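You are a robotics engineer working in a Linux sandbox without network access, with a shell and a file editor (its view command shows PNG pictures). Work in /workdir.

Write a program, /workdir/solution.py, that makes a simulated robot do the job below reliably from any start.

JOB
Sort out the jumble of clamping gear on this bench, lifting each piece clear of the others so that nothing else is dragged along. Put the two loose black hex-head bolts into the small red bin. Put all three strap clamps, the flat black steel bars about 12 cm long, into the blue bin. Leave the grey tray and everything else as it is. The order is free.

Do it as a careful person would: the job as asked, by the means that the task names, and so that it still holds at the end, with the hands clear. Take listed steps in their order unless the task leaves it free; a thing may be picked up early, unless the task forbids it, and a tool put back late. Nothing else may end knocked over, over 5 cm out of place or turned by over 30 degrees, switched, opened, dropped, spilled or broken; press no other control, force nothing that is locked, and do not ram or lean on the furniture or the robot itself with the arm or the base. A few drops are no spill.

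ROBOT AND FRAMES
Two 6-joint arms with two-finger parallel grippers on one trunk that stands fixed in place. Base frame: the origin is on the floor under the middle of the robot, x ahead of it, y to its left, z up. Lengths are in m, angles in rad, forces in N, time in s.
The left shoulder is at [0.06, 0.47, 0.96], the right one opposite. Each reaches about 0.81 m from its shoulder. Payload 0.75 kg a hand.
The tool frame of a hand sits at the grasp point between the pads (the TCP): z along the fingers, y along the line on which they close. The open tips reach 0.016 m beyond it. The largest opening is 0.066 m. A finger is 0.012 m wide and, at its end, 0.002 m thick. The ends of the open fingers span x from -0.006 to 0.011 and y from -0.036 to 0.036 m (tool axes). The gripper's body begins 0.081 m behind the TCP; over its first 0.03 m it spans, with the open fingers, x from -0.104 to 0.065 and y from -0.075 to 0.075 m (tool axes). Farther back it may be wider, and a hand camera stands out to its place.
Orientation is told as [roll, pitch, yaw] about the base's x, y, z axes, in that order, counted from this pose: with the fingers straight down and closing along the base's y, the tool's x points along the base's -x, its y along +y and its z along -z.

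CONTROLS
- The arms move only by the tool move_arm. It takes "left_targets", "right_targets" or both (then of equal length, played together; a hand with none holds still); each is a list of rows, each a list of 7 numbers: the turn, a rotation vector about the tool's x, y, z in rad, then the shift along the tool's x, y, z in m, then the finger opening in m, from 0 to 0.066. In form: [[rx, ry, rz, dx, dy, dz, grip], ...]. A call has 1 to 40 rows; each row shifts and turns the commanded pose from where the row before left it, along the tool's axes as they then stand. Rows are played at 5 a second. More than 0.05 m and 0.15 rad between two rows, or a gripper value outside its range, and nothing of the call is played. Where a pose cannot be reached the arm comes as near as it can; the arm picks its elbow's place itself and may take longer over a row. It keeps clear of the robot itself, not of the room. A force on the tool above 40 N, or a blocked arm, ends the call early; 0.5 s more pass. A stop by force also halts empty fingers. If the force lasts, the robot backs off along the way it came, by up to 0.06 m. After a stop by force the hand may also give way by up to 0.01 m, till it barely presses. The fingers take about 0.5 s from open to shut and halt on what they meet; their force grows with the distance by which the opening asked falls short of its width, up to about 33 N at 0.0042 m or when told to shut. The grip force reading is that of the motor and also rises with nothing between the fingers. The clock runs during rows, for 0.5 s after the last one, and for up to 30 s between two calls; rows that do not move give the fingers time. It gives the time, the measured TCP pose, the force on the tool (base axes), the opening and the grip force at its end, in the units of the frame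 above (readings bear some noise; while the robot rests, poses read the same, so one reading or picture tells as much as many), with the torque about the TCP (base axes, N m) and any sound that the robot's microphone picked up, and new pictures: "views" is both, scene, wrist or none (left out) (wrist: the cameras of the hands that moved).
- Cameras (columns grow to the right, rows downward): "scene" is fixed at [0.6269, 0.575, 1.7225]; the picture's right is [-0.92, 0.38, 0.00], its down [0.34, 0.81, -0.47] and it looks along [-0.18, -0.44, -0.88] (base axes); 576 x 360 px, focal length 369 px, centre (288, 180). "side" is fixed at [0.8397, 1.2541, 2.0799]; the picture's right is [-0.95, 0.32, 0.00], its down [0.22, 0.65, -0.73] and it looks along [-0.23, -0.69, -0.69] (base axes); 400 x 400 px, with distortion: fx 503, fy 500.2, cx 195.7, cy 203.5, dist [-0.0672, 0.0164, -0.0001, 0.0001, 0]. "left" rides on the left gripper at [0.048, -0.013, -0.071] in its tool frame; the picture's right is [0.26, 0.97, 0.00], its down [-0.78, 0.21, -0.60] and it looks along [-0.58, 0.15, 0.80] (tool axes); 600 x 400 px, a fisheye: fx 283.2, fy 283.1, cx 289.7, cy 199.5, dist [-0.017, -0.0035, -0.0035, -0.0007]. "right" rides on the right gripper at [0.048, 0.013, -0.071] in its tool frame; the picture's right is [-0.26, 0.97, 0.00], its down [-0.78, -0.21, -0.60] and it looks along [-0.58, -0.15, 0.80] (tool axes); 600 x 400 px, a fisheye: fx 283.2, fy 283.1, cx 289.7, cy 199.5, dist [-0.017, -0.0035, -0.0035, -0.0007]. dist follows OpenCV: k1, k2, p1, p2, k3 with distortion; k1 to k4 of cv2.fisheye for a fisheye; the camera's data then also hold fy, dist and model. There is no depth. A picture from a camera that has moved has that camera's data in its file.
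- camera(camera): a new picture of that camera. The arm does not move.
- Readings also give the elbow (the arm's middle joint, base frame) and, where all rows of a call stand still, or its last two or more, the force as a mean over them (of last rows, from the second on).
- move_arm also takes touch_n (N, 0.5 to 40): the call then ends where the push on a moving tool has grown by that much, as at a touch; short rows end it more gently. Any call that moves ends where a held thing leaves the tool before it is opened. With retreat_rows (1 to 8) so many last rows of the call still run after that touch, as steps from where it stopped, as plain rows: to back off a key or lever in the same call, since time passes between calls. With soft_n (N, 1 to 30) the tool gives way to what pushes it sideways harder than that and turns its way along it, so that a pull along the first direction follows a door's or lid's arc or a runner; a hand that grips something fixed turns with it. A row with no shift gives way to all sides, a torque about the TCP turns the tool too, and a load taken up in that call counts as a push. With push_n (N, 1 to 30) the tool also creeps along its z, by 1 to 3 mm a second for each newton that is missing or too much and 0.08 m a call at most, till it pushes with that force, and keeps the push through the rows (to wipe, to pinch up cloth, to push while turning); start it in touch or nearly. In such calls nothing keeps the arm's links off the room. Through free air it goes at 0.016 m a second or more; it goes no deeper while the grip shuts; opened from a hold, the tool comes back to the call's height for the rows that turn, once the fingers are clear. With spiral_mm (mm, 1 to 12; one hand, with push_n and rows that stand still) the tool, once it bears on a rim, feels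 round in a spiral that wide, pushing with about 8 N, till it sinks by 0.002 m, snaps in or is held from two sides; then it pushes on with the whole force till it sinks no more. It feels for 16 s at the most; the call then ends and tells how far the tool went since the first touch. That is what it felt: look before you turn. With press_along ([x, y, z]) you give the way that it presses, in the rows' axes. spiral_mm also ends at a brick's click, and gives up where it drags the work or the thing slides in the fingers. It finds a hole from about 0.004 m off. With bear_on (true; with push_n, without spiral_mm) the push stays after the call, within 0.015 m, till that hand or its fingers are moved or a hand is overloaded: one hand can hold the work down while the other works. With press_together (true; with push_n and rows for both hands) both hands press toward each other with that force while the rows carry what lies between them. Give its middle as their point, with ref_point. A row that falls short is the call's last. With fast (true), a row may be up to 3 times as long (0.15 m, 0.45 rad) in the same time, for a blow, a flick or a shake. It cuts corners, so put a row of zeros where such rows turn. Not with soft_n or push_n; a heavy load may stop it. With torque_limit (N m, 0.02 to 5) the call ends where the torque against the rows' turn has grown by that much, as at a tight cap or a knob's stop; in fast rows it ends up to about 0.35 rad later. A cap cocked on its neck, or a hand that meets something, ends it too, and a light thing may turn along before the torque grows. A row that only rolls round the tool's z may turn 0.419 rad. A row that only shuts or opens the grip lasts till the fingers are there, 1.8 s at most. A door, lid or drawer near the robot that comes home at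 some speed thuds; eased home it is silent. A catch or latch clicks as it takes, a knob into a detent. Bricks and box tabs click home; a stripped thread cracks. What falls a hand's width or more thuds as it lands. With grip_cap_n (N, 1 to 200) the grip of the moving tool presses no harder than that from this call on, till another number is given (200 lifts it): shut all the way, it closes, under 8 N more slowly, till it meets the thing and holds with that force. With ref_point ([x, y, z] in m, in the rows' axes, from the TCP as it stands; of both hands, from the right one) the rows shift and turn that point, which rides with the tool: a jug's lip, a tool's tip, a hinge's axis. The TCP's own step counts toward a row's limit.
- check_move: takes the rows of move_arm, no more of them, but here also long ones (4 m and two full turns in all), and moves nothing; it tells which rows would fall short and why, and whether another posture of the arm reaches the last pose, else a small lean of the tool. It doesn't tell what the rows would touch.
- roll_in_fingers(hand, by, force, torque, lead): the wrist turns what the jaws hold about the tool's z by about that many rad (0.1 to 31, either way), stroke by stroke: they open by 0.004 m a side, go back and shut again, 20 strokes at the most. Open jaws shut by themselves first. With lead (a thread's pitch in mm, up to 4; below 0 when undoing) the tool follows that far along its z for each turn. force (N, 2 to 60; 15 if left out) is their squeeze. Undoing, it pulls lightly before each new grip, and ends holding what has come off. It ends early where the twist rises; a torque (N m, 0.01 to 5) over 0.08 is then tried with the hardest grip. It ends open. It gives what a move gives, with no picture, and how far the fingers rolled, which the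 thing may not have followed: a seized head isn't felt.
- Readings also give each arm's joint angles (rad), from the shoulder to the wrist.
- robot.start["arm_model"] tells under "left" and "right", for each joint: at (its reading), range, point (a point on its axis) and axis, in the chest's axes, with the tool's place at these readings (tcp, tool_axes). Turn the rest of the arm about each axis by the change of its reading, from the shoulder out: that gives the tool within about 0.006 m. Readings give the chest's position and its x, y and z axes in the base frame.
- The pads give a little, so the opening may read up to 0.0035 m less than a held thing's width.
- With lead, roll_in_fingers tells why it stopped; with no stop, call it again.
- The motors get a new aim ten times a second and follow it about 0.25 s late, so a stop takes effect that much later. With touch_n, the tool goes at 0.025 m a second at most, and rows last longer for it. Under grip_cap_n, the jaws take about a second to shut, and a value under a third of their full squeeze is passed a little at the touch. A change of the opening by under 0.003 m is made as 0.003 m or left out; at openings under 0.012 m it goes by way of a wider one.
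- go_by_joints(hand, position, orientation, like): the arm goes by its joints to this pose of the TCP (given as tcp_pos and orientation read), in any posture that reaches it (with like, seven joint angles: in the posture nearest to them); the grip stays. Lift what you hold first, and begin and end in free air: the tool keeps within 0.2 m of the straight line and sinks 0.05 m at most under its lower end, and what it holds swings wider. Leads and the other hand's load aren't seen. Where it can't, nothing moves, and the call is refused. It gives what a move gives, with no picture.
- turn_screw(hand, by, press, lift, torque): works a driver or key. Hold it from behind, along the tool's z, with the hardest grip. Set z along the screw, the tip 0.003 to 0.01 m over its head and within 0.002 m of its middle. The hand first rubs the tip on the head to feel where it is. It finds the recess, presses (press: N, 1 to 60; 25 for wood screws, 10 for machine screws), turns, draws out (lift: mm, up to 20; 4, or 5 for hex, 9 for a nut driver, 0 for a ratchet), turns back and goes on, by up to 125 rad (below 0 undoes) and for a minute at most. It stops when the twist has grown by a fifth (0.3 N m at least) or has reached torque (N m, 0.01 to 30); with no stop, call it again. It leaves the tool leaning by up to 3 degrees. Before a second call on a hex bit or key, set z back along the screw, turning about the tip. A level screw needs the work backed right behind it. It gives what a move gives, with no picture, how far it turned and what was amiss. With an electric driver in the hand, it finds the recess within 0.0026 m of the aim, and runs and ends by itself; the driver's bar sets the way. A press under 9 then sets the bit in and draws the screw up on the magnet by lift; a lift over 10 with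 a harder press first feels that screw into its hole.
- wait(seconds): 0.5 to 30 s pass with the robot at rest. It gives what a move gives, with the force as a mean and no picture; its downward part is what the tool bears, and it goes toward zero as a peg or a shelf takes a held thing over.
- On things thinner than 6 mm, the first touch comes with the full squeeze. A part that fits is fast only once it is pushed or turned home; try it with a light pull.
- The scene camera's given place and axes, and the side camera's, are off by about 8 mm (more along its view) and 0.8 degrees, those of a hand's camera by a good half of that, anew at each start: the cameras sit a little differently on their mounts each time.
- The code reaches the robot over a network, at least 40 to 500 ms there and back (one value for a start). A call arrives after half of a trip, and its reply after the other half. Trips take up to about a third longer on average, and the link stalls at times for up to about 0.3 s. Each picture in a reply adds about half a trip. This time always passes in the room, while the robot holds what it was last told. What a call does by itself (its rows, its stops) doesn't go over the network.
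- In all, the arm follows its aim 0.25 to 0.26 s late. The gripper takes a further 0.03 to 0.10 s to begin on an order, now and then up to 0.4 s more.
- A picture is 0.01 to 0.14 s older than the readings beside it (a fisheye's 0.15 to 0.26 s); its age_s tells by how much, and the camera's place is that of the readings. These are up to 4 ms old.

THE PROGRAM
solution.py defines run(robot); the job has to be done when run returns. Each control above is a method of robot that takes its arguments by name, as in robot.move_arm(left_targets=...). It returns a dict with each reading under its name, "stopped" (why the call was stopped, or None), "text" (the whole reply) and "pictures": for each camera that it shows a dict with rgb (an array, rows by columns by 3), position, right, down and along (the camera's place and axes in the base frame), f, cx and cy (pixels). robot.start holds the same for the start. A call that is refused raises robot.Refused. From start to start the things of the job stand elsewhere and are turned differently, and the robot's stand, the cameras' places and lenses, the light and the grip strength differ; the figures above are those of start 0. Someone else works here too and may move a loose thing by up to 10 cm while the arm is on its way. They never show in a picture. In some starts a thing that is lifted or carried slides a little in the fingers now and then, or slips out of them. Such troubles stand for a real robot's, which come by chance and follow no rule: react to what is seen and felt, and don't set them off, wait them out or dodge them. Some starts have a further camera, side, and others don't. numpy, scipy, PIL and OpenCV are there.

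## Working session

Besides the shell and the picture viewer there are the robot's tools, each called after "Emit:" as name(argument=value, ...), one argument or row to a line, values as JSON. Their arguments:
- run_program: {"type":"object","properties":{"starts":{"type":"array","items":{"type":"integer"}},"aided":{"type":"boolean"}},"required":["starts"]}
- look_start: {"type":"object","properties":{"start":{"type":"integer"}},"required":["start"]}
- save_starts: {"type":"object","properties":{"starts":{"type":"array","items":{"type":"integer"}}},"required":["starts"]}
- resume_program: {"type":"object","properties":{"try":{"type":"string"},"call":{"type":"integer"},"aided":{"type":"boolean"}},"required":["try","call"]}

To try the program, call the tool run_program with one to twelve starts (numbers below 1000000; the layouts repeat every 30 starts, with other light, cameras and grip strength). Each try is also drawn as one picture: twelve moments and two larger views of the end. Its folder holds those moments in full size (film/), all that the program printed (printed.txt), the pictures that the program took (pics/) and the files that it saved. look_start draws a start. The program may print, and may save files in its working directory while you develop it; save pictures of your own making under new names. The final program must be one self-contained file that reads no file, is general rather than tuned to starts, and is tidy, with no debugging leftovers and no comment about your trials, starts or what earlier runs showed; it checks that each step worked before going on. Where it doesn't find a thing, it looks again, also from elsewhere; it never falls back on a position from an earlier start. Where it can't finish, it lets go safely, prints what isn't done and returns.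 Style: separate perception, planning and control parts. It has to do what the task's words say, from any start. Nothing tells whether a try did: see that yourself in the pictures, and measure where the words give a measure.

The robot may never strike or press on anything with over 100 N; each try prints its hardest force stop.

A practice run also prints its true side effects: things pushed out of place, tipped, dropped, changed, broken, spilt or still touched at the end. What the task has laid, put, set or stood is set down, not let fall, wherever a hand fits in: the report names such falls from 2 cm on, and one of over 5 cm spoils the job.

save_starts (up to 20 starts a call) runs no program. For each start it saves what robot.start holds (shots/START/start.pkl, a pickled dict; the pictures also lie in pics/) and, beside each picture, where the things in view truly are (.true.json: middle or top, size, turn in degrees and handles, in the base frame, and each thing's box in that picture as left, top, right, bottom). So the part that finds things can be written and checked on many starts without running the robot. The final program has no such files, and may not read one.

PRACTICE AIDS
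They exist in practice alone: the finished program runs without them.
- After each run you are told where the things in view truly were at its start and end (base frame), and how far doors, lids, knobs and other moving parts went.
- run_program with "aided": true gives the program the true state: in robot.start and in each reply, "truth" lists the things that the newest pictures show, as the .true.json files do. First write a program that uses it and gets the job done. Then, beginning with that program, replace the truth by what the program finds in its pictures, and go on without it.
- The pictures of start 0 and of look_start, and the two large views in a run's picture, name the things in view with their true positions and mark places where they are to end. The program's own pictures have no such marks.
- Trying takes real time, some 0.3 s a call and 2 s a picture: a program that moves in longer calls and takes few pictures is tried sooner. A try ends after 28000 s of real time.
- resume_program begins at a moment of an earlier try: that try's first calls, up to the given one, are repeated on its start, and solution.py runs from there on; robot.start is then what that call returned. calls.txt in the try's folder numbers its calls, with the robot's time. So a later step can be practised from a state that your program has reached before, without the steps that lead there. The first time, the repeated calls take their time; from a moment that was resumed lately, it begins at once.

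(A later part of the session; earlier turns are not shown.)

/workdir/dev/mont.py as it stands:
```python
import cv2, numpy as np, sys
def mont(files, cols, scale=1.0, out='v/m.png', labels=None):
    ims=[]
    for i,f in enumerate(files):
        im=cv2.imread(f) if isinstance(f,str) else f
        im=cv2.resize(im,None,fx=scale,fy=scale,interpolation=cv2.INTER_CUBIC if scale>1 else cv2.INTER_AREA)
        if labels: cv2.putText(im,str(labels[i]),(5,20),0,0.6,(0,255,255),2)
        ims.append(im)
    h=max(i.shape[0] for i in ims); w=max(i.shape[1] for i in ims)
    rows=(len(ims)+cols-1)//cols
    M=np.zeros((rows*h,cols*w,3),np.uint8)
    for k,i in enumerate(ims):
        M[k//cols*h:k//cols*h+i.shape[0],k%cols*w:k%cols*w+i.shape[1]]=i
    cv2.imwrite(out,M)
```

Emit:
run_program(
  starts=[91,96,97,99,104,109],
  aided=true,
)

```text
start 91: the program ran to its end; ended at 335 s after 134 calls; force stops 0; side effects: none; picture: runs/020_start91/film.png
truly, at the start (base frame, m): long hex bolt middle [0.375, -0.035, 0.791], turned -120.0 degrees; reject bin middle [0.347, -0.189, 0.806], turned 102.0 degrees; long hex bolt middle [0.438, -0.03, 0.791], turned -70.0 degrees; strap clamp middle [0.424, 0.147, 0.799], turned 180.0 degrees; parts bin middle [0.618, 0.356, 0.812], turned 28.0 degrees; strap clamp middle [0.375, 0.074, 0.799], turned -90.0 degrees; strap clamp middle [0.438, 0.074, 0.799], turned -90.0 degrees; first bench front tapping arm elbow middle [0.509, -0.055, 1.24], turned to -0.0 degrees (shut -64.0, open 236.0); report tray middle [0.405, 0.04, 0.793], turned -90.0 degrees; first bench front tapping arm gas spring rod middle [0.454, 0.034, 1.283], turned to -0.0 degrees (shut -80.0, open 80.0); first bench front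 tapping arm lower bar middle [0.293, 0.05, 1.335], turned to -0.0 degrees (shut 9.0, open -56.0); first bench front tapping arm housing middle [0.657, 0.195, 1.095], turned to 0.0 degrees (shut -110.0, open 110.0); first bench front tapping arm gas spring middle [0.363, 0.079, 1.385], slid to -0.0 (shut -0.12, open 0.12); empty tap holder middle [0.395, 0.44, 0.813], turned 180.0 degrees; shop rag middle [0.617, -0.159, 0.789], its own corners [[0.656, -0.09, 0.787], [0.57, -0.143, 0.777], [0.645, -0.231, 0.777], [0.561, -0.148, 0.777]], 40% lying open; empty tap holder middle [-0.01, 0.199, 1.273], turned 180.0 degrees
truly, at the end (base frame, m): long hex bolt middle [0.37, -0.181, 0.792], turned -68.0 degrees; reject bin middle [0.35, -0.189, 0.806], turned 104.0 degrees; long hex bolt middle [0.328, -0.191, 0.791], turned -75.0 degrees; strap clamp middle [0.648, 0.302, 0.799], turned -160.0 degrees; parts bin middle [0.617, 0.356, 0.812], turned 28.0 degrees; strap clamp middle [0.638, 0.401, 0.799], turned -42.0 degrees; strap clamp middle [0.577, 0.363, 0.799], turned -53.0 degrees; empty tap holder middle [0.395, 0.44, 0.813], turned 180.0 degrees; setting block middle [0.625, -0.29, 0.802], turned -132.0 degrees; first bench rear tapping arm housing middle [0.62, -0.52, 1.095], turned to 0.0 degrees (shut -110.0, open 110.0); shop rag middle [0.617, -0.159, 0.789], its own corners [[0.656, -0.09, 0.787], [0.57, -0.143, 0.777], [0.645, -0.231, 0.777], [0.561, -0.148, 0.777]], 40% lying open; first bench front tapping arm housing middle [0.657, 0.195, 1.095], turned to 0.0 degrees (shut -110.0, open 110.0); first bench left drawer middle [0.45, 0.266, 0.602], slid to 0.0 (shut 0.0, open 0.38); first bench front tapping arm power switch middle [0.734, 0.33,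 1.19], turned to 0.0 degrees (shut 0.0, open 90.0); first bench right drawer middle [0.45, -0.166, 0.602], slid to 0.0 (shut 0.0, open 0.38); adjustable wrench middle [0.737, -0.127, 0.784], turned -140.0 degrees
truly, parts that move: first bench front tapping arm elbow turns from -64 (shut) to 236 (open) degrees: -0 at the start, -0 to -0 on the way, -0 at the end; first bench front tapping arm gas spring rod turns from -80 (shut) to 80 (open) degrees: -0 at the start, -0 to -0 on the way, -0 at the end; first bench front tapping arm lower bar turns from 9 (shut) to -56 (open) degrees: -0 at the start, -0 to -0 on the way, -0 at the end; first bench front tapping arm housing turns from -110 (shut) to 110 (open) degrees: 0 at the start, 0 to 0 on the way, 0 at the end; first bench front tapping arm gas spring slides from -120 (shut) to 120 (open) mm: -0 at the start, -0 to -0 on the way, -0 at the end; first bench rear tapping arm housing turns from -110 (shut) to 110 (open) degrees: 0 at the start, 0 to 0 on the way, 0 at the end; first bench right drawer slides from 0 (shut) to 380 (open) mm: 0 at the start, 0 to 0 on the way, 0 at the end; first bench left drawer slides from 0 (shut) to 380 (open) mm: 0 at the start, 0 to 0 on the way, 0 at the end

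start 96: the program ran to its end; ended at 319 s after 130 calls; force stops 0; side effects: none; picture: runs/020_start96/film.png
truly, at the start (base frame, m): long hex bolt middle [0.425, -0.085, 0.791], turned -120.0 degrees; reject bin middle [0.386, -0.26, 0.806], turned -172.0 degrees; long hex bolt middle [0.488, -0.08, 0.791], turned -70.0 degrees; strap clamp middle [0.474, 0.097, 0.799], turned 180.0 degrees; parts bin middle [0.641, 0.301, 0.812], turned 161.0 degrees; strap clamp middle [0.425, 0.024, 0.799], turned -90.0 degrees; strap clamp middle [0.488, 0.024, 0.799], turned -90.0 degrees; report tray middle [0.455, -0.01, 0.793], turned -90.0 degrees; first bench front tapping arm elbow middle [0.559, -0.105, 1.24], turned to -0.0 degrees (shut -64.0, open 236.0); first bench front tapping arm gas spring rod middle [0.504, -0.016, 1.283], turned to -0.0 degrees (shut -80.0, open 80.0); first bench front tapping arm lower bar middle [0.343, 0.0, 1.335], turned to -0.0 degrees (shut 9.0, open -56.0); empty tap holder middle [0.445, 0.39, 0.813], turned 180.0 degrees; empty tap holder middle [0.04, 0.148, 1.273], turned 180.0 degrees; first bench front tapping arm gas spring middle [0.413, 0.029, 1.385], slid to -0.0 (shut -0.12, open 0.12); first bench front tapping arm housing middle [0.707, 0.145, 1.095], turned to 0.0 degrees (shut -110.0, open 110.0); first bench front tapping arm chuck middle [0.04, 0.148, 1.31], turned to -0.0 degrees (shut 0.0, open 360.0)
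truly, at the end (base frame, m): long hex bolt middle [0.385, -0.235, 0.791], turned -2.0 degrees; reject bin middle [0.386, -0.262, 0.806], turned -173.0 degrees; long hex bolt middle [0.388, -0.282, 0.792], turned 0.0 degrees; strap clamp middle [0.673, 0.354, 0.799], turned 141.0 degrees; parts bin middle [0.641, 0.301, 0.812], turned 160.0 degrees; strap clamp middle [0.628, 0.239, 0.799], turned -40.0 degrees; strap clamp middle [0.651, 0.318, 0.799], turned -39.0 degrees; empty tap holder middle [0.445, 0.39, 0.813], turned 180.0 degrees; setting block middle [0.675, -0.34, 0.802], turned -132.0 degrees; first bench rear tapping arm housing middle [0.67, -0.57, 1.095], turned to 0.0 degrees (shut -110.0, open 110.0); shop rag middle [0.667, -0.209, 0.789], its own corners [[0.706, -0.14, 0.787], [0.62, -0.193, 0.777], [0.695, -0.281, 0.777], [0.611, -0.198, 0.777]], 40% lying open; first bench front tapping arm housing middle [0.707, 0.145, 1.095], turned to 0.0 degrees (shut -110.0, open 110.0); first bench rear tapping arm power switch middle [0.767, -0.45, 1.19], turned to 0.0 degrees (shut 0.0, open 90.0); adjustable wrench middle [0.787, -0.177, 0.784], turned -140.0 degrees; first bench front tapping arm power switch middle [0.783, 0.28, 1.19], turned to 0.0 degrees (shut 0.0, open 90.0); report tray middle [0.451, -0.006, 0.793], turned -91.0 degrees
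truly, parts that move: first bench front tapping arm elbow turns from -64 (shut) to 236 (open) degrees: -0 at the start, -0 to -0 on the way, -0 at the end; first bench front tapping arm gas spring rod turns from -80 (shut) to 80 (open) degrees: -0 at the start, -0 to -0 on the way, -0 at the end; first bench front tapping arm lower bar turns from 9 (shut) to -56 (open) degrees: -0 at the start, -0 to -0 on the way, -0 at the end; first bench front tapping arm gas spring slides from -120 (shut) to 120 (open) mm: -0 at the start, -0 to -0 on the way, -0 at the end; first bench front tapping arm housing turns from -110 (shut) to 110 (open) degrees: 0 at the start, 0 to 0 on the way, 0 at the end; first bench front tapping arm chuck turns from 0 (shut) to 360 (open) degrees: -0 at the start, -0 to -0 on the way, -0 at the end; first bench rear tapping arm housing turns from -110 (shut) to 110 (open) degrees: 0 at the start, 0 to 0 on the way, 0 at the end; first bench left drawer slides from 0 (shut) to 380 (open) mm: 0 at the start, 0 to 0 on the way, 0 at the end

start 97: the program ran to its end; ended at 383 s after 138 calls; force stops 0; side effects: none; picture: runs/020_start97/film.png
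truly, at the start (base frame, m): long hex bolt middle [0.375, -0.085, 0.791], turned -120.0 degrees; reject bin middle [0.489, -0.262, 0.806], turned -14.0 degrees; long hex bolt middle [0.438, -0.08, 0.791], turned -70.0 degrees; strap clamp middle [0.424, 0.097, 0.799], turned 180.0 degrees; parts bin middle [0.601, 0.279, 0.812], turned 118.0 degrees; strap clamp middle [0.375, 0.024, 0.799], turned -90.0 degrees; strap clamp middle [0.438, 0.024, 0.799], turned -90.0 degrees; first bench front tapping arm lower bar middle [0.293, 0.0, 1.335], turned to -0.0 degrees (shut 9.0, open -56.0); first bench front tapping arm gas spring rod middle [0.454, -0.016, 1.283], turned to -0.0 degrees (shut -80.0, open 80.0); first bench front tapping arm elbow middle [0.509, -0.105, 1.24], turned to -0.0 degrees (shut -64.0, open 236.0); empty tap holder middle [0.395, 0.39, 0.813], turned 180.0 degrees; first bench front tapping arm housing middle [0.657, 0.145, 1.095], turned to 0.0 degrees (shut -110.0, open 110.0); first bench front tapping arm gas spring middle [0.363, 0.029, 1.385], slid to -0.0 (shut -0.12, open 0.12); report tray middle [0.405, -0.01, 0.793], turned -90.0 degrees; first bench front tapping arm upper bar middle [0.297, -0.001, 1.431], turned to -0.0 degrees (shut -61.0, open 14.0); empty tap holder middle [-0.01, 0.149, 1.273], turned 180.0 degrees
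truly, at the end (base frame, m): long hex bolt middle [0.483, -0.28, 0.792], turned -172.0 degrees; reject bin middle [0.493, -0.265, 0.806], turned -12.0 degrees; long hex bolt middle [0.5, -0.243, 0.791], turned -12.0 degrees; strap clamp middle [0.59, 0.267, 0.799], turned -71.0 degrees; parts bin middle [0.601, 0.279, 0.812], turned 118.0 degrees; strap clamp middle [0.55, 0.25, 0.799], turned -72.0 degrees; strap clamp middle [0.619, 0.289, 0.799], turned -80.0 degrees; empty tap holder middle [0.395, 0.39, 0.813], turned 180.0 degrees; setting block middle [0.625, -0.34, 0.802], turned -132.0 degrees; first bench rear tapping arm housing middle [0.62, -0.57, 1.095], turned to 0.0 degrees (shut -110.0, open 110.0); shop rag middle [0.617, -0.209, 0.789], its own corners [[0.656, -0.14, 0.787], [0.57, -0.193, 0.777], [0.645, -0.281, 0.777], [0.561, -0.198, 0.777]], 40% lying open; first bench front tapping arm housing middle [0.657, 0.145, 1.095], turned to 0.0 degrees (shut -110.0, open 110.0); first bench rear tapping arm power switch middle [0.717, -0.45, 1.19], turned to 0.0 degrees (shut 0.0, open 90.0); adjustable wrench middle [0.737, -0.177, 0.784], turned -140.0 degrees; first bench right drawer middle [0.45, -0.216, 0.602], slid to 0.0 (shut 0.0, open 0.38); first bench front tapping arm power switch middle [0.733, 0.28, 1.19], turned to 0.0 degrees (shut 0.0, open 90.0)
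truly, parts that move: first bench front tapping arm lower bar turns from 9 (shut) to -56 (open) degrees: -0 at the start, -0 to -0 on the way, -0 at the end; first bench front tapping arm gas spring rod turns from -80 (shut) to 80 (open) degrees: -0 at the start, -0 to -0 on the way, -0 at the end; first bench front tapping arm elbow turns from -64 (shut) to 236 (open) degrees: -0 at the start, -0 to -0 on the way, -0 at the end; first bench front tapping arm housing turns from -110 (shut) to 110 (open) degrees: 0 at the start, 0 to 0 on the way, 0 at the end; first bench front tapping arm gas spring slides from -120 (shut) to 120 (open) mm: -0 at the start, -0 to -0 on the way, -0 at the end; first bench front tapping arm upper bar turns from -61 (shut) to 14 (open) degrees: -0 at the start, -0 to -0 on the way, -0 at the end; first bench rear tapping arm housing turns from -110 (shut) to 110 (open) degrees: 0 at the start, 0 to 0 on the way, 0 at the end; first bench rear tapping arm power switch turns from 0 (shut) to 90 (open) degrees: 0 at the start, 0 to 0 on the way, 0 at the end
Setback: the strap clamp is not where it was seen before

start 99: the program ran to its end; ended at 443 s after 176 calls; force stops 0; side effects: tap2 holder was pushed out of place; picture: runs/020_start99/film.png
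truly, at the start (base frame, m): long hex bolt middle [0.425, -0.035, 0.791], turned -120.0 degrees; reject bin middle [0.406, -0.198, 0.806], turned -116.0 degrees; long hex bolt middle [0.488, -0.03, 0.791], turned -70.0 degrees; strap clamp middle [0.474, 0.147, 0.799], turned 180.0 degrees; parts bin middle [0.617, 0.336, 0.812], turned -129.0 degrees; strap clamp middle [0.425, 0.074, 0.799], turned -90.0 degrees; strap clamp middle [0.488, 0.074, 0.799], turned -90.0 degrees; first bench front tapping arm lower bar middle [0.343, 0.05, 1.335], turned to -0.0 degrees (shut 9.0, open -56.0); empty tap holder middle [0.04, 0.199, 1.273], turned -180.0 degrees; first bench front tapping arm gas spring middle [0.413, 0.079, 1.385], slid to -0.0 (shut -0.12, open 0.12); first bench front tapping arm gas spring rod middle [0.504, 0.034, 1.283], turned to -0.0 degrees (shut -80.0, open 80.0); first bench front tapping arm chuck middle [0.04, 0.199, 1.31], turned to -0.0 degrees (shut 0.0, open 360.0); first bench front tapping arm upper bar middle [0.347, 0.049, 1.431], turned to -0.0 degrees (shut -61.0, open 14.0); first bench front tapping arm elbow middle [0.559, -0.055, 1.24], turned to -0.0 degrees (shut -64.0, open 236.0); first bench front tapping arm housing middle [0.707, 0.195, 1.095], turned to 0.0 degrees (shut -110.0, open 110.0); report tray middle [0.455, 0.04, 0.793], turned -90.0 degrees
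truly, at the end (base frame, m): long hex bolt middle [0.433, -0.207, 0.792], turned -118.0 degrees; reject bin middle [0.406, -0.198, 0.806], turned -116.0 degrees; long hex bolt middle [0.388, -0.186, 0.788], turned -102.0 degrees; strap clamp middle [0.62, 0.384, 0.799], turned -49.0 degrees; parts bin middle [0.618, 0.337, 0.812], turned -129.0 degrees; strap clamp middle [0.57, 0.327, 0.799], turned -48.0 degrees; strap clamp middle [0.64, 0.32, 0.799], turned -39.0 degrees; empty tap holder middle [0.445, 0.44, 0.813], turned 180.0 degrees; setting block middle [0.675, -0.29, 0.802], turned -132.0 degrees; shop rag middle [0.667, -0.159, 0.789], its own corners [[0.706, -0.09, 0.787], [0.62, -0.142, 0.777], [0.695, -0.23, 0.777], [0.611, -0.147, 0.777]], 40% lying open; first bench front tapping arm housing middle [0.707, 0.195, 1.095], turned to 0.0 degrees (shut -110.0, open 110.0); first bench rear tapping arm housing middle [0.716, -0.55, 1.095], turned to 11.6 degrees (shut -110.0, open 110.0); report tray middle [0.457, 0.042, 0.793], turned -90.0 degrees; first bench front tapping arm power switch middle [0.783, 0.33, 1.19], turned to 0.0 degrees (shut 0.0, open 90.0); adjustable wrench middle [0.787, -0.127, 0.784], turned -140.0 degrees; first bench rear tapping arm power switch middle [0.787, -0.412, 1.19], turned to 0.0 degrees (shut 0.0, open 90.0)
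truly, parts that move: first bench front tapping arm lower bar turns from 9 (shut) to -56 (open) degrees: -0 at the start, -0 to -0 on the way, -0 at the end; first bench front tapping arm gas spring slides from -120 (shut) to 120 (open) mm: -0 at the start, -0 to -0 on the way, -0 at the end; first bench front tapping arm gas spring rod turns from -80 (shut) to 80 (open) degrees: -0 at the start, -0 to -0 on the way, -0 at the end; first bench front tapping arm chuck turns from 0 (shut) to 360 (open) degrees: -0 at the start, -0 to -0 on the way, -0 at the end; first bench front tapping arm upper bar turns from -61 (shut) to 14 (open) degrees: -0 at the start, -0 to -0 on the way, -0 at the end; first bench front tapping arm elbow turns from -64 (shut) to 236 (open) degrees: -0 at the start, -0 to -0 on the way, -0 at the end; first bench front tapping arm housing turns from -110 (shut) to 110 (open) degrees: 0 at the start, 0 to 0 on the way, 0 at the end; first bench rear tapping arm housing turns from -110 (shut) to 110 (open) degrees: 11.6 at the start, 11.6 to 11.6 on the way, 11.6 at the end
Setback: the bolt slipped out
Setback: there is no way into the red bin
Setback: there is no way into the red bin
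Setback: there is no way into the red bin
Setback: there is no way into the red bin
Setback: there is no way into the red bin
Setback: there is no way into the red bin

start 104: the program ran to its end; ended at 347 s after 133 calls; force stops 0; side effects: none; picture: runs/020_start104/film.png
truly, at the start (base frame, m): long hex bolt middle [0.375, -0.035, 0.791], turned -120.0 degrees; reject bin middle [0.356, -0.281, 0.806], turned -71.0 degrees; long hex bolt middle [0.438, -0.03, 0.791], turned -70.0 degrees; strap clamp middle [0.424, 0.147, 0.799], turned 180.0 degrees; parts bin middle [0.566, 0.305, 0.812], turned 98.0 degrees; strap clamp middle [0.375, 0.074, 0.799], turned -90.0 degrees; strap clamp middle [0.438, 0.074, 0.799], turned -90.0 degrees; first bench front tapping arm elbow middle [0.509, -0.055, 1.24], turned to -0.0 degrees (shut -64.0, open 236.0); first bench front tapping arm lower bar middle [0.293, 0.05, 1.335], turned to -0.0 degrees (shut 9.0, open -56.0); report tray middle [0.405, 0.04, 0.793], turned -90.0 degrees; first bench front tapping arm gas spring rod middle [0.454, 0.034, 1.283], turned to -0.0 degrees (shut -80.0, open 80.0); first bench front tapping arm housing middle [0.657, 0.195, 1.095], turned to 0.0 degrees (shut -110.0, open 110.0); first bench front tapping arm gas spring middle [0.363, 0.079, 1.385], slid to -0.0 (shut -0.12, open 0.12); empty tap holder middle [0.395, 0.44, 0.813], turned 180.0 degrees; first bench front tapping arm upper bar middle [0.297, 0.049, 1.431], turned to -0.0 degrees (shut -61.0, open 14.0); empty tap holder middle [-0.01, 0.199, 1.273], turned -180.0 degrees
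truly, at the end (base frame, m): long hex bolt middle [0.381, -0.273, 0.792], turned 108.0 degrees; reject bin middle [0.356, -0.281, 0.806], turned -71.0 degrees; long hex bolt middle [0.334, -0.291, 0.791], turned -51.0 degrees; strap clamp middle [0.502, 0.3, 0.799], turned -91.0 degrees; parts bin middle [0.566, 0.305, 0.812], turned 98.0 degrees; strap clamp middle [0.547, 0.302, 0.799], turned -81.0 degrees; strap clamp middle [0.588, 0.306, 0.799], turned -81.0 degrees; empty tap holder middle [0.395, 0.44, 0.813], turned 180.0 degrees; setting block middle [0.625, -0.29, 0.802], turned -132.0 degrees; first bench rear tapping arm housing middle [0.62, -0.52, 1.095], turned to 0.0 degrees (shut -110.0, open 110.0); shop rag middle [0.617, -0.159, 0.789], its own corners [[0.656, -0.09, 0.787], [0.57, -0.142, 0.777], [0.645, -0.23, 0.777], [0.561, -0.147, 0.777]], 40% lying open; first bench front tapping arm housing middle [0.657, 0.195, 1.095], turned to 0.0 degrees (shut -110.0, open 110.0); first bench rear tapping arm power switch middle [0.718, -0.399, 1.19], turned to 0.0 degrees (shut 0.0, open 90.0); first bench front tapping arm power switch middle [0.733, 0.33, 1.19], turned to 0.0 degrees (shut 0.0, open 90.0); adjustable wrench middle [0.737, -0.127, 0.784], turned -140.0 degrees; report tray middle [0.407, 0.04, 0.793], turned -90.0 degrees
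truly, parts that move: first bench front tapping arm elbow turns from -64 (shut) to 236 (open) degrees: -0 at the start, -0 to -0 on the way, -0 at the end; first bench front tapping arm lower bar turns from 9 (shut) to -56 (open) degrees: -0 at the start, -0 to -0 on the way, -0 at the end; first bench front tapping arm gas spring rod turns from -80 (shut) to 80 (open) degrees: -0 at the start, -0 to -0 on the way, -0 at the end; first bench front tapping arm housing turns from -110 (shut) to 110 (open) degrees: 0 at the start, 0 to 0 on the way, 0 at the end; first bench front tapping arm gas spring slides from -120 (shut) to 120 (open) mm: -0 at the start, -0 to -0 on the way, -0 at the end; first bench front tapping arm upper bar turns from -61 (shut) to 14 (open) degrees: -0 at the start, -0 to -0 on the way, -0 at the end; first bench rear tapping arm housing turns from -110 (shut) to 110 (open) degrees: 0 at the start, 0 to 0 on the way, 0 at the end; first bench rear tapping arm power switch turns from 0 (shut) to 90 (open) degrees: 0 at the start, 0 to 0 on the way, 0 at the end

start 109: the program ran to its end; ended at 359 s after 128 calls; force stops 0; side effects: none; picture: runs/020_start109/film.png
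truly, at the start (base frame, m): long hex bolt middle [0.425, -0.085, 0.791], turned -120.0 degrees; reject bin middle [0.39, -0.237, 0.806], turned 170.0 degrees; long hex bolt middle [0.488, -0.08, 0.791], turned -70.0 degrees; strap clamp middle [0.474, 0.097, 0.799], turned 180.0 degrees; parts bin middle [0.681, 0.21, 0.812], turned 166.0 degrees; strap clamp middle [0.425, 0.024, 0.799], turned -90.0 degrees; strap clamp middle [0.488, 0.024, 0.799], turned -90.0 degrees; empty tap holder middle [0.445, 0.39, 0.813], turned 180.0 degrees; report tray middle [0.455, -0.01, 0.793], turned -90.0 degrees; first bench front tapping arm elbow middle [0.559, -0.105, 1.24], turned to -0.0 degrees (shut -64.0, open 236.0); first bench front tapping arm gas spring rod middle [0.504, -0.016, 1.283], turned to -0.0 degrees (shut -80.0, open 80.0); first bench front tapping arm lower bar middle [0.343, 0.0, 1.335], turned to -0.0 degrees (shut 9.0, open -56.0); first bench front tapping arm housing middle [0.707, 0.145, 1.095], turned to 0.0 degrees (shut -110.0, open 110.0); first bench front tapping arm gas spring middle [0.413, 0.029, 1.385], slid to -0.0 (shut -0.12, open 0.12); empty tap holder middle [0.04, 0.149, 1.273], turned -180.0 degrees; first bench front tapping arm upper bar middle [0.347, -0.001, 1.431], turned to -0.0 degrees (shut -61.0, open 14.0)
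truly, at the end (base frame, m): long hex bolt middle [0.397, -0.214, 0.792], turned -12.0 degrees; reject bin middle [0.39, -0.238, 0.806], turned 170.0 degrees; long hex bolt middle [0.389, -0.261, 0.792], turned -19.0 degrees; strap clamp middle [0.667, 0.154, 0.799], turned 158.0 degrees; parts bin middle [0.681, 0.21, 0.812], turned 167.0 degrees; strap clamp middle [0.679, 0.188, 0.799], turned -33.0 degrees; strap clamp middle [0.686, 0.231, 0.799], turned -33.0 degrees; empty tap holder middle [0.445, 0.39, 0.813], turned 180.0 degrees; setting block middle [0.675, -0.34, 0.802], turned -132.0 degrees; first bench rear tapping arm housing middle [0.67, -0.57, 1.095], turned to 0.0 degrees (shut -110.0, open 110.0); shop rag middle [0.667, -0.209, 0.789], its own corners [[0.706, -0.14, 0.787], [0.62, -0.192, 0.777], [0.695, -0.28, 0.777], [0.611, -0.197, 0.777]], 40% lying open; first bench front tapping arm housing middle [0.707, 0.145, 1.095], turned to 0.0 degrees (shut -110.0, open 110.0); first bench rear tapping arm power switch middle [0.768, -0.449, 1.19], turned to 0.0 degrees (shut 0.0, open 90.0); adjustable wrench middle [0.787, -0.177, 0.784], turned -140.0 degrees; first bench front tapping arm power switch middle [0.783, 0.28, 1.19], turned to 0.0 degrees (shut 0.0, open 90.0); report tray middle [0.456, -0.009, 0.793], turned -90.0 degrees
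truly, parts that move: first bench front tapping arm elbow turns from -64 (shut) to 236 (open) degrees: -0 at the start, -0 to -0 on the way, -0 at the end; first bench front tapping arm gas spring rod turns from -80 (shut) to 80 (open) degrees: -0 at the start, -0 to -0 on the way, -0 at the end; first bench front tapping arm lower bar turns from 9 (shut) to -56 (open) degrees: -0 at the start, -0 to -0 on the way, -0 at the end; first bench front tapping arm housing turns from -110 (shut) to 110 (open) degrees: 0 at the start, 0 to 0 on the way, 0 at the end; first bench front tapping arm gas spring slides from -120 (shut) to 120 (open) mm: -0 at the start, -0 to -0 on the way, -0 at the end; first bench front tapping arm upper bar turns from -61 (shut) to 14 (open) degrees: -0 at the start, -0 to -0 on the way, -0 at the end; first bench rear tapping arm housing turns from -110 (shut) to 110 (open) degrees: 0 at the start, 0 to 0 on the way, 0 at the end; first bench right drawer slides from 0 (shut) to 380 (open) mm: 0 at the start, 0 to 0 on the way, 0 at the end
```

```bash
cd /workdir; n=$(grep -n 'TAKE b' runs/020_start99/out.txt | head -1 | cut -d: -f1); head -1 runs/020_start99/out.txt; tail -n +$n runs/020_start99/out.txt | cut -c1-160; cat /tmp/h_piece /tmp/h_bin
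```

```text
FIXTURES ['[538 -92 776] -119', '[453  38 776] 90', '[613 334 776] 141', '[ 407 -196  776] 153'] 23s
TAKE b3 [426 -34 790] -120 cost 2.1 [27 14  0] lean [ 0.29 -0.2 ]
    r c91 t266 q [ 775  849 1069] e [ -1  13  -3 -10   6  11] mm [ 0 -3 -7] F 8 w 0.0659
  look 23 c92 [418 -51 877] [ -3  -6   5  62  17 -59] tray:0.71 red :0.71 b3:0.82 b4:0.77 1.7s
    r c93 t269 q [ 794  951 1025] e [-2 -4 11 -3 -2 -4] mm [-1 -3 -1] F 19 w 0.027
  look 24 c94 [421 -43 832] [ -2  -5   5  63  16 -62] tray:0.65 b3:0.83 b4:0.72 1.6s
    r c95 t272 q [ 793 1010 1042] e [ -2  -4  -1   7   3 -12] mm [0 1 3] F 10 w 0.0267
LOSE b3
    r c97 t276 q [ 793  936 1018] e [ 1  4  7 -3 -2  0] mm [-2 -2 -5] F 10 w 0.0147
DELIVER red bin
  look 25 c98 [420 -43 843] [ -2  -5   5  63  17 -63] tray:0.67 b4:0.74 1.5s
      carry 2.5 to [ 430 -202  791] -116
    r c99 t279 q [ 720  790 1051] e [ 2  5 -3 -4  3 -3] mm [ 0  0 -2] F 26 w 0.0147
  look 26 c100 [443 -95 906] [ -3  -4   5  59  24 -54] tray:0.83 b4:0.59 1.7s
      carry 2.5 to [ 430 -202  791] -116
    r c101 t282 q [ 599  544 1535] e [  3   1 -10  -2   7   6] mm [1 2 2] F 18 w 0.0147
  look 27 c102 [ 429 -205  882] [ -1  -2   3  51  24 -61] red :0.88 1.9s
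      carry 0.8 to [ 429 -203  791] -116
    r c103 t286 q [ 583  625 1625] e [ -7  -6   4  12   0 -17] mm [ 0 -2  2] F 6 w 0.0147
    r c104 t288 q [ 586  676 1634] e [-4 -2  2 -2  3 -4] mm [ 0 -2  0] F 6 w 0.0147
    r c105 t289 q [ 587  681 1636] e [-3 -6  3  3 -4  2] mm [1 0 2] F 8 w 0.0147
    r c106 t290 q [ 589  683 1636] e [ -1 -14   2  -3  -9   1] mm [3 1 6] F 11 w 0.0147
    r c107 t291 q [ 591  683 1635] e [ 1  1 -1 -3 -1  4] mm [0 0 0] F 10 w 0.0147
PLACE b3 [ 432 -202  790] -116
    r c109 t294 q [ 593  519 1574] e [ 3 -6  7 -5 -4 12] mm [-1  0  1] F 10 w 0.0258
  look 28 c111 [ 423 -210  884] [ -2  -2   2  50  27 -65] red :0.89 b3:0.74 1.5s
TAKE b4 [484 -27 790] -70 cost 2.6 [27 14  0] lean [0.29 0.2 ]
    r c113 t311 q [ 737 1035  713] e [-2  7 -2 -1  7 -3] mm [ 0 -2 -4] F 6 w 0.0658
  look 29 c114 [488 -41 877] [ -1  -4   4  56  45 -50] tray:0.79 b4:0.71 1.6s
    r c115 t314 q [ 747 1074  793] e [-2  0  7  3 -8 -1] mm [ 0 -1 -2] F 7 w 0.0267
  look 30 c116 [489 -37 833] [ -1  -4   4  57  47 -51] b4:0.75 1.5s
    r c117 t317 q [ 752 1127  811] e [ 1 -6  0 -7  5  3] mm [0 0 3] F 10 w 0.0269
LOSE b4
  STOP 119 the bolt slipped out [0.77 1.04 0.8  0.15 1.01 1.85] dq [ 13 -86  -9 -15  91  34]
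SETBACK the bolt slipped out
    r c121 t324 q [ 748 1022  727] e [-1 -4 -1  2 -1  4] mm [1 0 3] F 9 w 0.011
FACE [455  30 776]
    r c122 t329 q [1060  969  665] e [ -3   4 -12  -1   0  -4] mm [3 1 2] F 8 w 0.0658
  look 31 c123 [381  18 924] [ -3  -5   2  43  55 -48] tray:0.93 red :0.80 1.8s
FACE [455  30 776]
    r c124 t337 q [ 716  480 1463] e [ 2 -9 16  3 -7 -4] mm [-3 -1  0] F 19 w 0.0658
  look 32 c125 [ 398 -109  949] [ -1  -3   6  50  49 -57] tapp:0.72 tray:0.81 red :0.91 b3:0.76 1.4s
      cand 2 0.78 [500 -43 790] -74; 0.66 [499 -43 790] -80; 0.60 [497 -43 790] -66; 0.56 [502 -50 790] -75
PLACE b4 [500 -43 790] -74
TAKE b4 [499 -42 790] -74 cost 3.5 [27 14  0] lean [0.19 0.2 ]
    r c126 t354 q [ 755 1042  682] e [ 2  2 -8  1 10 -1] mm [-1  1  1] F 8 w 0.0658
  look 33 c127 [500 -51 878] [ -2  -4   3  57  48 -49] tray:0.80 red :0.74 b4:0.80 1.8s
    r c128 t357 q [ 754 1087  732] e [-2 -5  2  0  2  0] mm [ 1 -1  2] F 7 w 0.0267
  look 34 c129 [503 -52 838] [ -2  -4   3  57  47 -50] b4:0.78 1.3s
    r c130 t359 q [ 759 1152  744] e [  5   2 -15  -4  12   5] mm [0 3 3] F 8 w 0.0269
LOSE b4
    r c132 t364 q [ 775 1086  709] e [  4  11 -14  -3   8  10] mm [-1  2 -3] F 12 w 0.0147
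DELIVER red bin
  look 35 c133 [494 -43 845] [ -2  -4   3  56  48 -51]  1.4s
      carry None
SETBACK there is no way into the red bin
    r c134 t368 q [ 758 1059  653] e [  2  10 -11   2  10   4] mm [-1  1 -3] F 10 w 0.0147
DELIVER red bin
  look 36 c135 [501 -50 877] [ -2  -4   3  54  47 -50] tray:0.76 1.4s
      carry None
SETBACK there is no way into the red bin
DELIVER red bin
  look 37 c136 [501 -50 878] [ -2  -4   4  55  50 -50] tray:0.71 5.2s
      carry None
SETBACK there is no way into the red bin
DELIVER red bin
  look 38 c137 [501 -51 879] [ -2  -4   4  56  51 -51] tray:0.71 5.8s
      carry None
SETBACK there is no way into the red bin
DELIVER red bin
  look 39 c138 [501 -51 879] [ -2  -4   5  57  53 -51] tray:0.68 6.0s
      carry None
SETBACK there is no way into the red bin
DELIVER red bin
  look 40 c139 [501 -51 880] [ -2  -4   6  58  55 -52] tray:0.68 5.2s
      carry None
SETBACK there is no way into the red bin
DELIVER tray
  look 41 c140 [501 -51 881] [ -2  -4   7  60  57 -52] tray:0.72 5.3s
      carry 5.0 to [405  20 791] -70
    r c141 t384 q [ 945 1064  632] e [ 1 -2  1 -2 -4 -1] mm [0 1 1] F 15 w 0.0147
  look 42 c142 [407  14 880] [ -2  -4   5  48  65 -46] tray:0.83 red :0.84 1.6s
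      carry 0.9 to [406  19 791] -70
    r c143 t388 q [ 938 1104  748] e [-4 -4  8  1 -6  1] mm [ 1 -2  0] F 5 w 0.0147
    r c144 t390 q [ 941 1142  754] e [ -1   2  -2   2  -1 -12] mm [ 0  0 -1] F 6 w 0.0147
    r c145 t391 q [ 941 1141  756] e [ -1  -5  -2   1   4 -11] mm [0 0 3] F 9 w 0.0147
    r c146 t392 q [ 943 1141  760] e [  1 -12   1  -5  -5  -5] mm [2 2 7] F 9 w 0.0147
    r c147 t393 q [ 945 1139  764] e [  2  -1   4  -7 -10   4] mm [0 1 0] F 12 w 0.0147
PLACE b4 [410  23 790] -70
    r c149 t397 q [ 943 1050  648] e [  2   2 -12   1   4  -3] mm [0 2 3] F 16 w 0.0258
      cand 1 0.78 [407  22 790] -70; 0.54 [409  21 790] -60; 0.53 [410  13 790] -70; 0.52 [412   7 790] 109
LOSE b4
PLACE b4 [407  22 790] -70
  look 43 c151 [408  15 883] [ -3  -4   4  47  52 -45] tray:0.86 red :0.77 b4:0.82 2.1s
TAKE b4 [407  22 790] -70 cost 2.1 [27 14  0] lean [0.29 0.2 ]
    r c152 t403 q [914 942 873] e [ 2 -4 -5 -6  4 -1] mm [0 1 4] F 11 w 0.0658
  look 44 c153 [412  12 883] [ -2  -5   4  48  49 -47] tray:0.89 red :0.73 b4:0.77 1.4s
    r c154 t406 q [ 913 1000  939] e [  1  -3  14  -2 -14   2] mm [ 0 -1 -2] F 7 w 0.0267
  look 45 c155 [411  11 833] [ -1  -5   4  47  47 -49] tray:0.87 b4:0.78 1.3s
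    r c156 t408 q [ 910 1052  962] e [ -2 -12  13   2  -2  -1] mm [ 0 -2  3] F 8 w 0.0269
LOSE b4
    r c158 t412 q [910 981 932] e [ 0  4  3 -4  2  4] mm [-1 -2 -3] F 11 w 0.0147
DELIVER red bin
  look 46 c159 [410   9 844] [ -2  -5   4  46  48 -50] tray:0.88 1.6s
      carry 1.9 to [ 386 -183  791] -96
    r c160 t417 q [ 794  739 1128] e [ -5  -2  11   6  -8 -13] mm [ 0 -2 -2] F 22 w 0.0147
  look 47 c161 [422 -82 907] [ -2  -4   4  53  47 -54] tray:0.86 red :0.86 b3:0.82 1.8s
      carry 1.8 to [ 386 -183  791] -96
    r c162 t420 q [ 687  503 1583] e [-2  1 -2  5 -3 -3] mm [1 1 0] F 18 w 0.0147
  look 48 c163 [ 387 -192  885] [ -1  -3   3  57  48 -59] red :0.93 b3:0.77 1.5s
      carry 1.6 to [ 387 -184  791] -106
    r c164 t423 q [ 652  432 1692] e [ -5   0  -3  15   7 -17] mm [0 0 1] F 17 w 0.0147
  look 49 c165 [ 385 -196  890] [  0  -3   4  52  47 -61] red :0.93 b3:0.78 1.8s
      carry 0.6 to [ 387 -184  791] -106
    r c166 t426 q [ 659  541 1764] e [ 4 -3  3 10 -3 -4] mm [-2  2  1] F 5 w 0.0147
    r c167 t428 q [ 654  591 1775] e [-2 -4  1  7 -3 -9] mm [1 0 2] F 7 w 0.0147
    r c168 t429 q [ 656  604 1778] e [ 1 -1  3  2 -5  2] mm [-1  0  0] F 8 w 0.0147
    r c169 t430 q [ 657  609 1774] e [ 2 -5 -3  8 -2 -7] mm [1 3 3] F 14 w 0.0147
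    r c170 t431 q [ 656  613 1775] e [  1 -11  -3   4  -1  -3] mm [2 3 6] F 12 w 0.0147
    r c171 t432 q [ 656  614 1776] e [ 0  1  1  0 -2  0] mm [ 0  0 -1] F 4 w 0.0147
PLACE b4 [ 389 -182  790] -106
    r c173 t436 q [ 653  427 1704] e [-2 -2 -1  0  2  0] mm [ 0 -1  1] F 10 w 0.0258
  look 50 c175 [ 384 -197  890] [ -1  -3   3  53  42 -63] red :0.89 b3:0.86 b4:0.74 1.4s
    r c176 t443 q [ 295  411 1504] e [-5 -9  4  2 -3 -1] mm [ 0 -2  2] F 7 w 0.0658
END 985s real 142s cpu
0 beam 14,18 q3 0.50 bin 0 pc 3 lean 0.53 tilt 0.16  0>3 8 5>7 4 0>4 2>3 2>3 strap cla[ 40 -87] 84s
1 beam 6,11 q3 0.54 bin 1 pc 5 lean 0.53 tilt 0.13  5>11 0>4 4 0>4 2>3 2>3 strap cla[ 96 -22] 231s
3 beam 18,11 q3 0.55 bin 0 pc 7 lean 0.63 tilt 0.13  0>4 4 1>4 3 0>5 2>4 2>4 strap cla[ 41 -32] 137s
4 beam 21,11 q3 0.55 bin -2 pc 2 lean 0.46 tilt 0.26  1>5 0>4 0>5 2>3 2>3 strap cla[41 86] 44s
6 beam 19,21 q3 0.55 bin -1 pc 5 lean 0.70 tilt 0.18  0>4 2>4 4 0>5 2>3 2>4 strap cla[-33 -66] 70s
7 beam 6,16 q3 0.55 bin -2 pc 5 lean 0.84 tilt 0.36  0>3 6 9>28 4 0>5 2>5 2>3 strap cla[91  3] 108s
8 beam 29,17 q3 0.48 bin -1 pc 0 lean 0.76 tilt 0.26  4>10 1>6 0>5 2>3 4>3 strap cla[-42  90] 38s
9 beam 20,19 q3 0.53 bin 1 pc 4 lean 1.01 tilt 0.13  0>3 3 0>3 3 0>3 2>2 4>3 strap cla[-40 -31] 38s
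10 beam 18,17 q3 0.56 bin 0 pc 5 lean 0.34 tilt 0.13  0>4 0>3 0>3 2>3 2>4 strap cla[58 75] 34s
11 beam 27,17 q3 0.55 bin 0 pc 6 lean 0.51 tilt 0.13  0>4 0>3 3 0>2 2>5 2>3 long hex [19 26] 37s
12 beam 20,11 q3 0.56 bin 0 pc 5 lean 0.41 tilt 0.02  0>5 0>3 0>2 2>3 2>3 strap cla[36 89] 34s
13 beam 6,11 q3 0.50 bin 0 pc 14 lean 0.99 tilt 0.26  0>3 3 0>3 4>15 2>3 2>3 strap cla[ 35 -83] 86s
0 beam 7,18 q3 0.55 bin 0 pc 4 lean 0.38 tilt 0.26  1>4 0>4 4 1>5 2>3 2>3 parts bin[33  3] 46s
1 beam 16,11 q3 0.54 bin 0 pc 2 lean 0.33 tilt 0.13  0>4 0>4 4 0>5 2>3 2>3 parts bin[ 38 -12] 73s
3 beam 21,11 q3 0.58 bin 1 pc 2 lean 0.35 tilt 0.16  0>4 0>3 4 0>4 2>4 2>4 parts bin[-74 -43] 29s
4 beam 25,11 q3 0.55 bin 1 pc 6 lean 0.34 tilt 0.26  1>4 0>3 3 0>3 2>3 2>3 parts bin[-96  -8] 29s
6 beam 23,21 q3 0.55 bin 0 pc 5 lean 0.60 tilt 0.13  1>4 0>3 3 0>2 2>3 2>4 parts bin[-66 -74] 20s
```

```bash
cd /workdir; cat dev/tools.py dev/rp.py
```

```text
import sys; sys.path.insert(0,'/workdir/dev')
from mont import *; from truth import *; from sol import *
def true_pose(t):
    n=t['name']; c=np.array(t['centre']); R=turn([0,0,np.radians(t.get('yaw',0))])
    if 'tray' in n: return TRAY,make_pose([*c[:2],BENCH_TOP],R)
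    if n=='reject bin': return RED_BIN,make_pose([*c[:2],BENCH_TOP],R@turn([0,0,np.pi/2]))
    if n=='parts bin': return BLUE_BIN,make_pose([*c[:2],BENCH_TOP],R@turn([0,0,np.pi/2]))
    if 'strap' in n: return CLAMP,make_pose(c+R@[.0025,0,-.0025],R@turn([0,0,np.pi]))
    if 'bolt' in n: return BOLT,make_pose(c+R@[-.007,0,-.0003],R@turn([0,.08,0]))
    return None,None
def true_things(T):
    out=[]
    for t in T:
        sh,p=true_pose(t)
        if sh is not None: out.append(Thing(t['name'],sh,p))
        if sh is TRAY:
            c=p[:3,3]
            out.append(Thing('beam',BEAM,make_pose(c+[.385,.39,0],turn([0,0,np.arctan2(-.487,-.276)]))@make_pose([.6,0,0])))
    return out
def draw(view,things,k=1.5,blockers=None):
    im=cv2.resize(view.rgb[...,::-1],None,fx=k,fy=k,interpolation=cv2.INTER_CUBIC)
    cs,_=cv2.findContours(view.clear.astype(np.uint8),cv2.RETR_LIST,cv2.CHAIN_APPROX_SIMPLE)
    cv2.polylines(im,[((c+.5)*k).astype(np.int32) for c in cs],True,(255,255,0),1)
    for t in things:
        o=outline_of(view,t,blockers or things).match(1.5)
        for p,h in zip(o.pixels,o.hits()): cv2.circle(im,tuple(((p+.5)*k-.5).round().astype(int)),1,(0,255,0) if h>.5 else (255,0,255),-1)
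    return im
def read_pose(r,side): return make_pose(r[side+'_tcp_pos'],Rotation.from_euler('xyz',r[side+'_orientation']).as_matrix()@FINGERS_DOWN)
SH={'report tray':TRAY,'reject bin':RED_BIN,'parts bin':BLUE_BIN,'strap clamp':CLAMP,'long hex bolt':BOLT,'tapping arm':BEAM,'beam':BEAM,'tray':TRAY,'red bin':RED_BIN,'blue bin':BLUE_BIN,'bolt':BOLT}
def logview(e):
    v=View(e['pic']); v.pose=e['pose']@e['mount']; m=inverse(e['mount'])
    v.clear=v.lens_area&~v.cover(finger_shape(e['width']).solids,m,4)
    if e['load']: v.clear&=~v.cover(SH[e['load'][0]].solids,m@e['load'][1],6)
    return v,[Thing(n,SH[n],p) for n,p in e['things'] if n not in('bench','beam')]
def log(name): return pickle.load(open(f'/workdir/runs/{name}/log.pkl','rb'))
I=lambda v:(np.asarray(v)*1e3).round().astype(int)
np.set_printoptions(linewidth=200,suppress=True,precision=3)
def regview(s,c):
    pose,m=pickle.load(open('/workdir/dev/reg.pkl','rb'))[s,c]; v=View(start(s)['pictures'][c]); v.pose=pose
    if v.fisheye: v.clear=v.lens_area&~v.cover(finger_shape(.0659).solids,inverse(m),4)
    return v
def crop(v,T,k=4,size=(400,300),blockers=None):
    im=draw(v,T,k,blockers); c=v.pixels(carry(inverse(v.pose),T[0].pose[None,:3,3]))[0]*k
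    return cv2.getRectSubPix(im,size,(float(c[0]),float(c[1])))
import functools,glob
@functools.lru_cache(2)
def runlog(name):
    d=sorted(glob.glob(f'/workdir/runs/{name}'))[-1]; return pickle.load(open(d+'/log.pkl','rb'))
def lv(name,i):
    L,C=runlog(name); e=dict(L[i]); r=C[e['call']][2]; e['pic']=r['pictures'][e['side']]; v,T=logview(e); return v,T,e,r.get('truth')
def sheet(name,looks,out,k=1,cols=2):
    ims=[]
    for i in looks:
        v,T,e,_=lv(name,i); im=draw(v,T,k)
        if e['load']:
            v.clear=v.lens_area&~v.cover(finger_shape(e['width']).solids,inverse(e['mount']),4)
            for p in Outline(v,SH[e['load'][0]],e['pose']@e['load'][1]).match(1.5).pixels: cv2.circle(im,tuple((p*k).round().astype(int)),2,(0,255,255),-1)
        cv2.putText(im,str(i),(5,25),0,.8,(0,255,255),2); ims.append(im)
    while len(ims)%cols: ims.append(0*ims[0])
    cv2.imwrite('/workdir/v/'+out,np.vstack([np.hstack(ims[i:i+cols]) for i in range(0,len(ims),cols)]))
def cmp(name,looks=None):
    L,C=runlog(name)
    for i in looks or range(len(L)):
        e=L[i]; A=true_things(C[e['call']][2]['truth']); out=[]
        for n,p in e['things']:
            c=[t for t in A if t.shape is SH[n]]
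            if c:
                t=min(c,key=lambda t:gap_between(t.pose,p)[0]); q=facing(p,t.pose); d=twist_between(t.pose,q)
                if np.linalg.norm(d[:3])<.05: out.append('%s%s %d,%d,%d'%(n[:2],'*'*int(t.shape.rank==PIECE and (q!=p).any()),*I(d[[0,1,5]])))
        print(i,' | '.join(out))
def moves(name,thr=.003,skip=('arm','rag','drawer')):
    """true displacements between calls (aided runs)"""
    L,C=runlog(name); last={}
    for i,(k,a,r) in enumerate(C):
        T=[t for t in r.get('truth',[]) if not any(s in t['name'] for s in skip)]
        for n in {t['name'] for t in T}:
            cur=[np.array(t['centre']) for t in T if t['name']==n]
            if 'bin' in n or 'tray' in n:
                if n in last and np.linalg.norm(cur[0]-last[n])>thr: print(' c%d'%i,k,n,I(cur[0]-last[n]))
                if n not in last or np.linalg.norm(cur[0]-last[n])>thr: last[n]=cur[0]
"""replay plan_carry from a logged look: rp.py run look [to_follow]"""
from tools import *
def state(name,i):
    L,C=runlog(name); e=L[i]; arm=ArmModel(C[0][2],e['side']); q=arm.joints(e['reading']); arm.offset=twist_between(e['reading'],e['pose'])
    obs=[Thing(n,SH[n],p) for n,p in e['things']]; load=None
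    if e['load']:
        sh=SH[e['load'][0]]; j=i
        while L[j-1]['load']: j-=1
        p=L[j]['pose']@L[j]['load'][1]; p=settled(sh,p); load=Load(Thing('x',sh),e['load'][1],inverse(upright_frame(p))@p)
    return arm,q,obs,load,e
if __name__=='__main__':
    arm,q,obs,load,e=state(sys.argv[1],int(sys.argv[2])); B=next(t for t in obs if t.shape is (BLUE_BIN if load.shape.heavy else RED_BIN))
    print(q.round(2),I(load.pose[:3,3]),I(obs[0].pose[:3,3]),I(B.pose[:3,3]))
    c,l,w=place_options(arm,q,load,e['width'],B,obs,int(sys.argv[3]),BENCH_TOP+FLOOR); pts=hand_points(e['width']+RELEASE_PLAY/2,load)
    for i in np.argsort(c+l)[:6]:
        p=arm.tool_pose(w[i,-1])@load.pose
        print('%.1f+%.1f'%(c[i],l[i]),I(p[:3,3]),p[:2,0].round(1),w[i,0].round(2),[round(float(crowding(arm.swept(w[i],pts),[t]).max()),1) for t in obs],'route %.1f'%plan_route(arm,q,w[i,0],e['width'],obs,load)[0])
```

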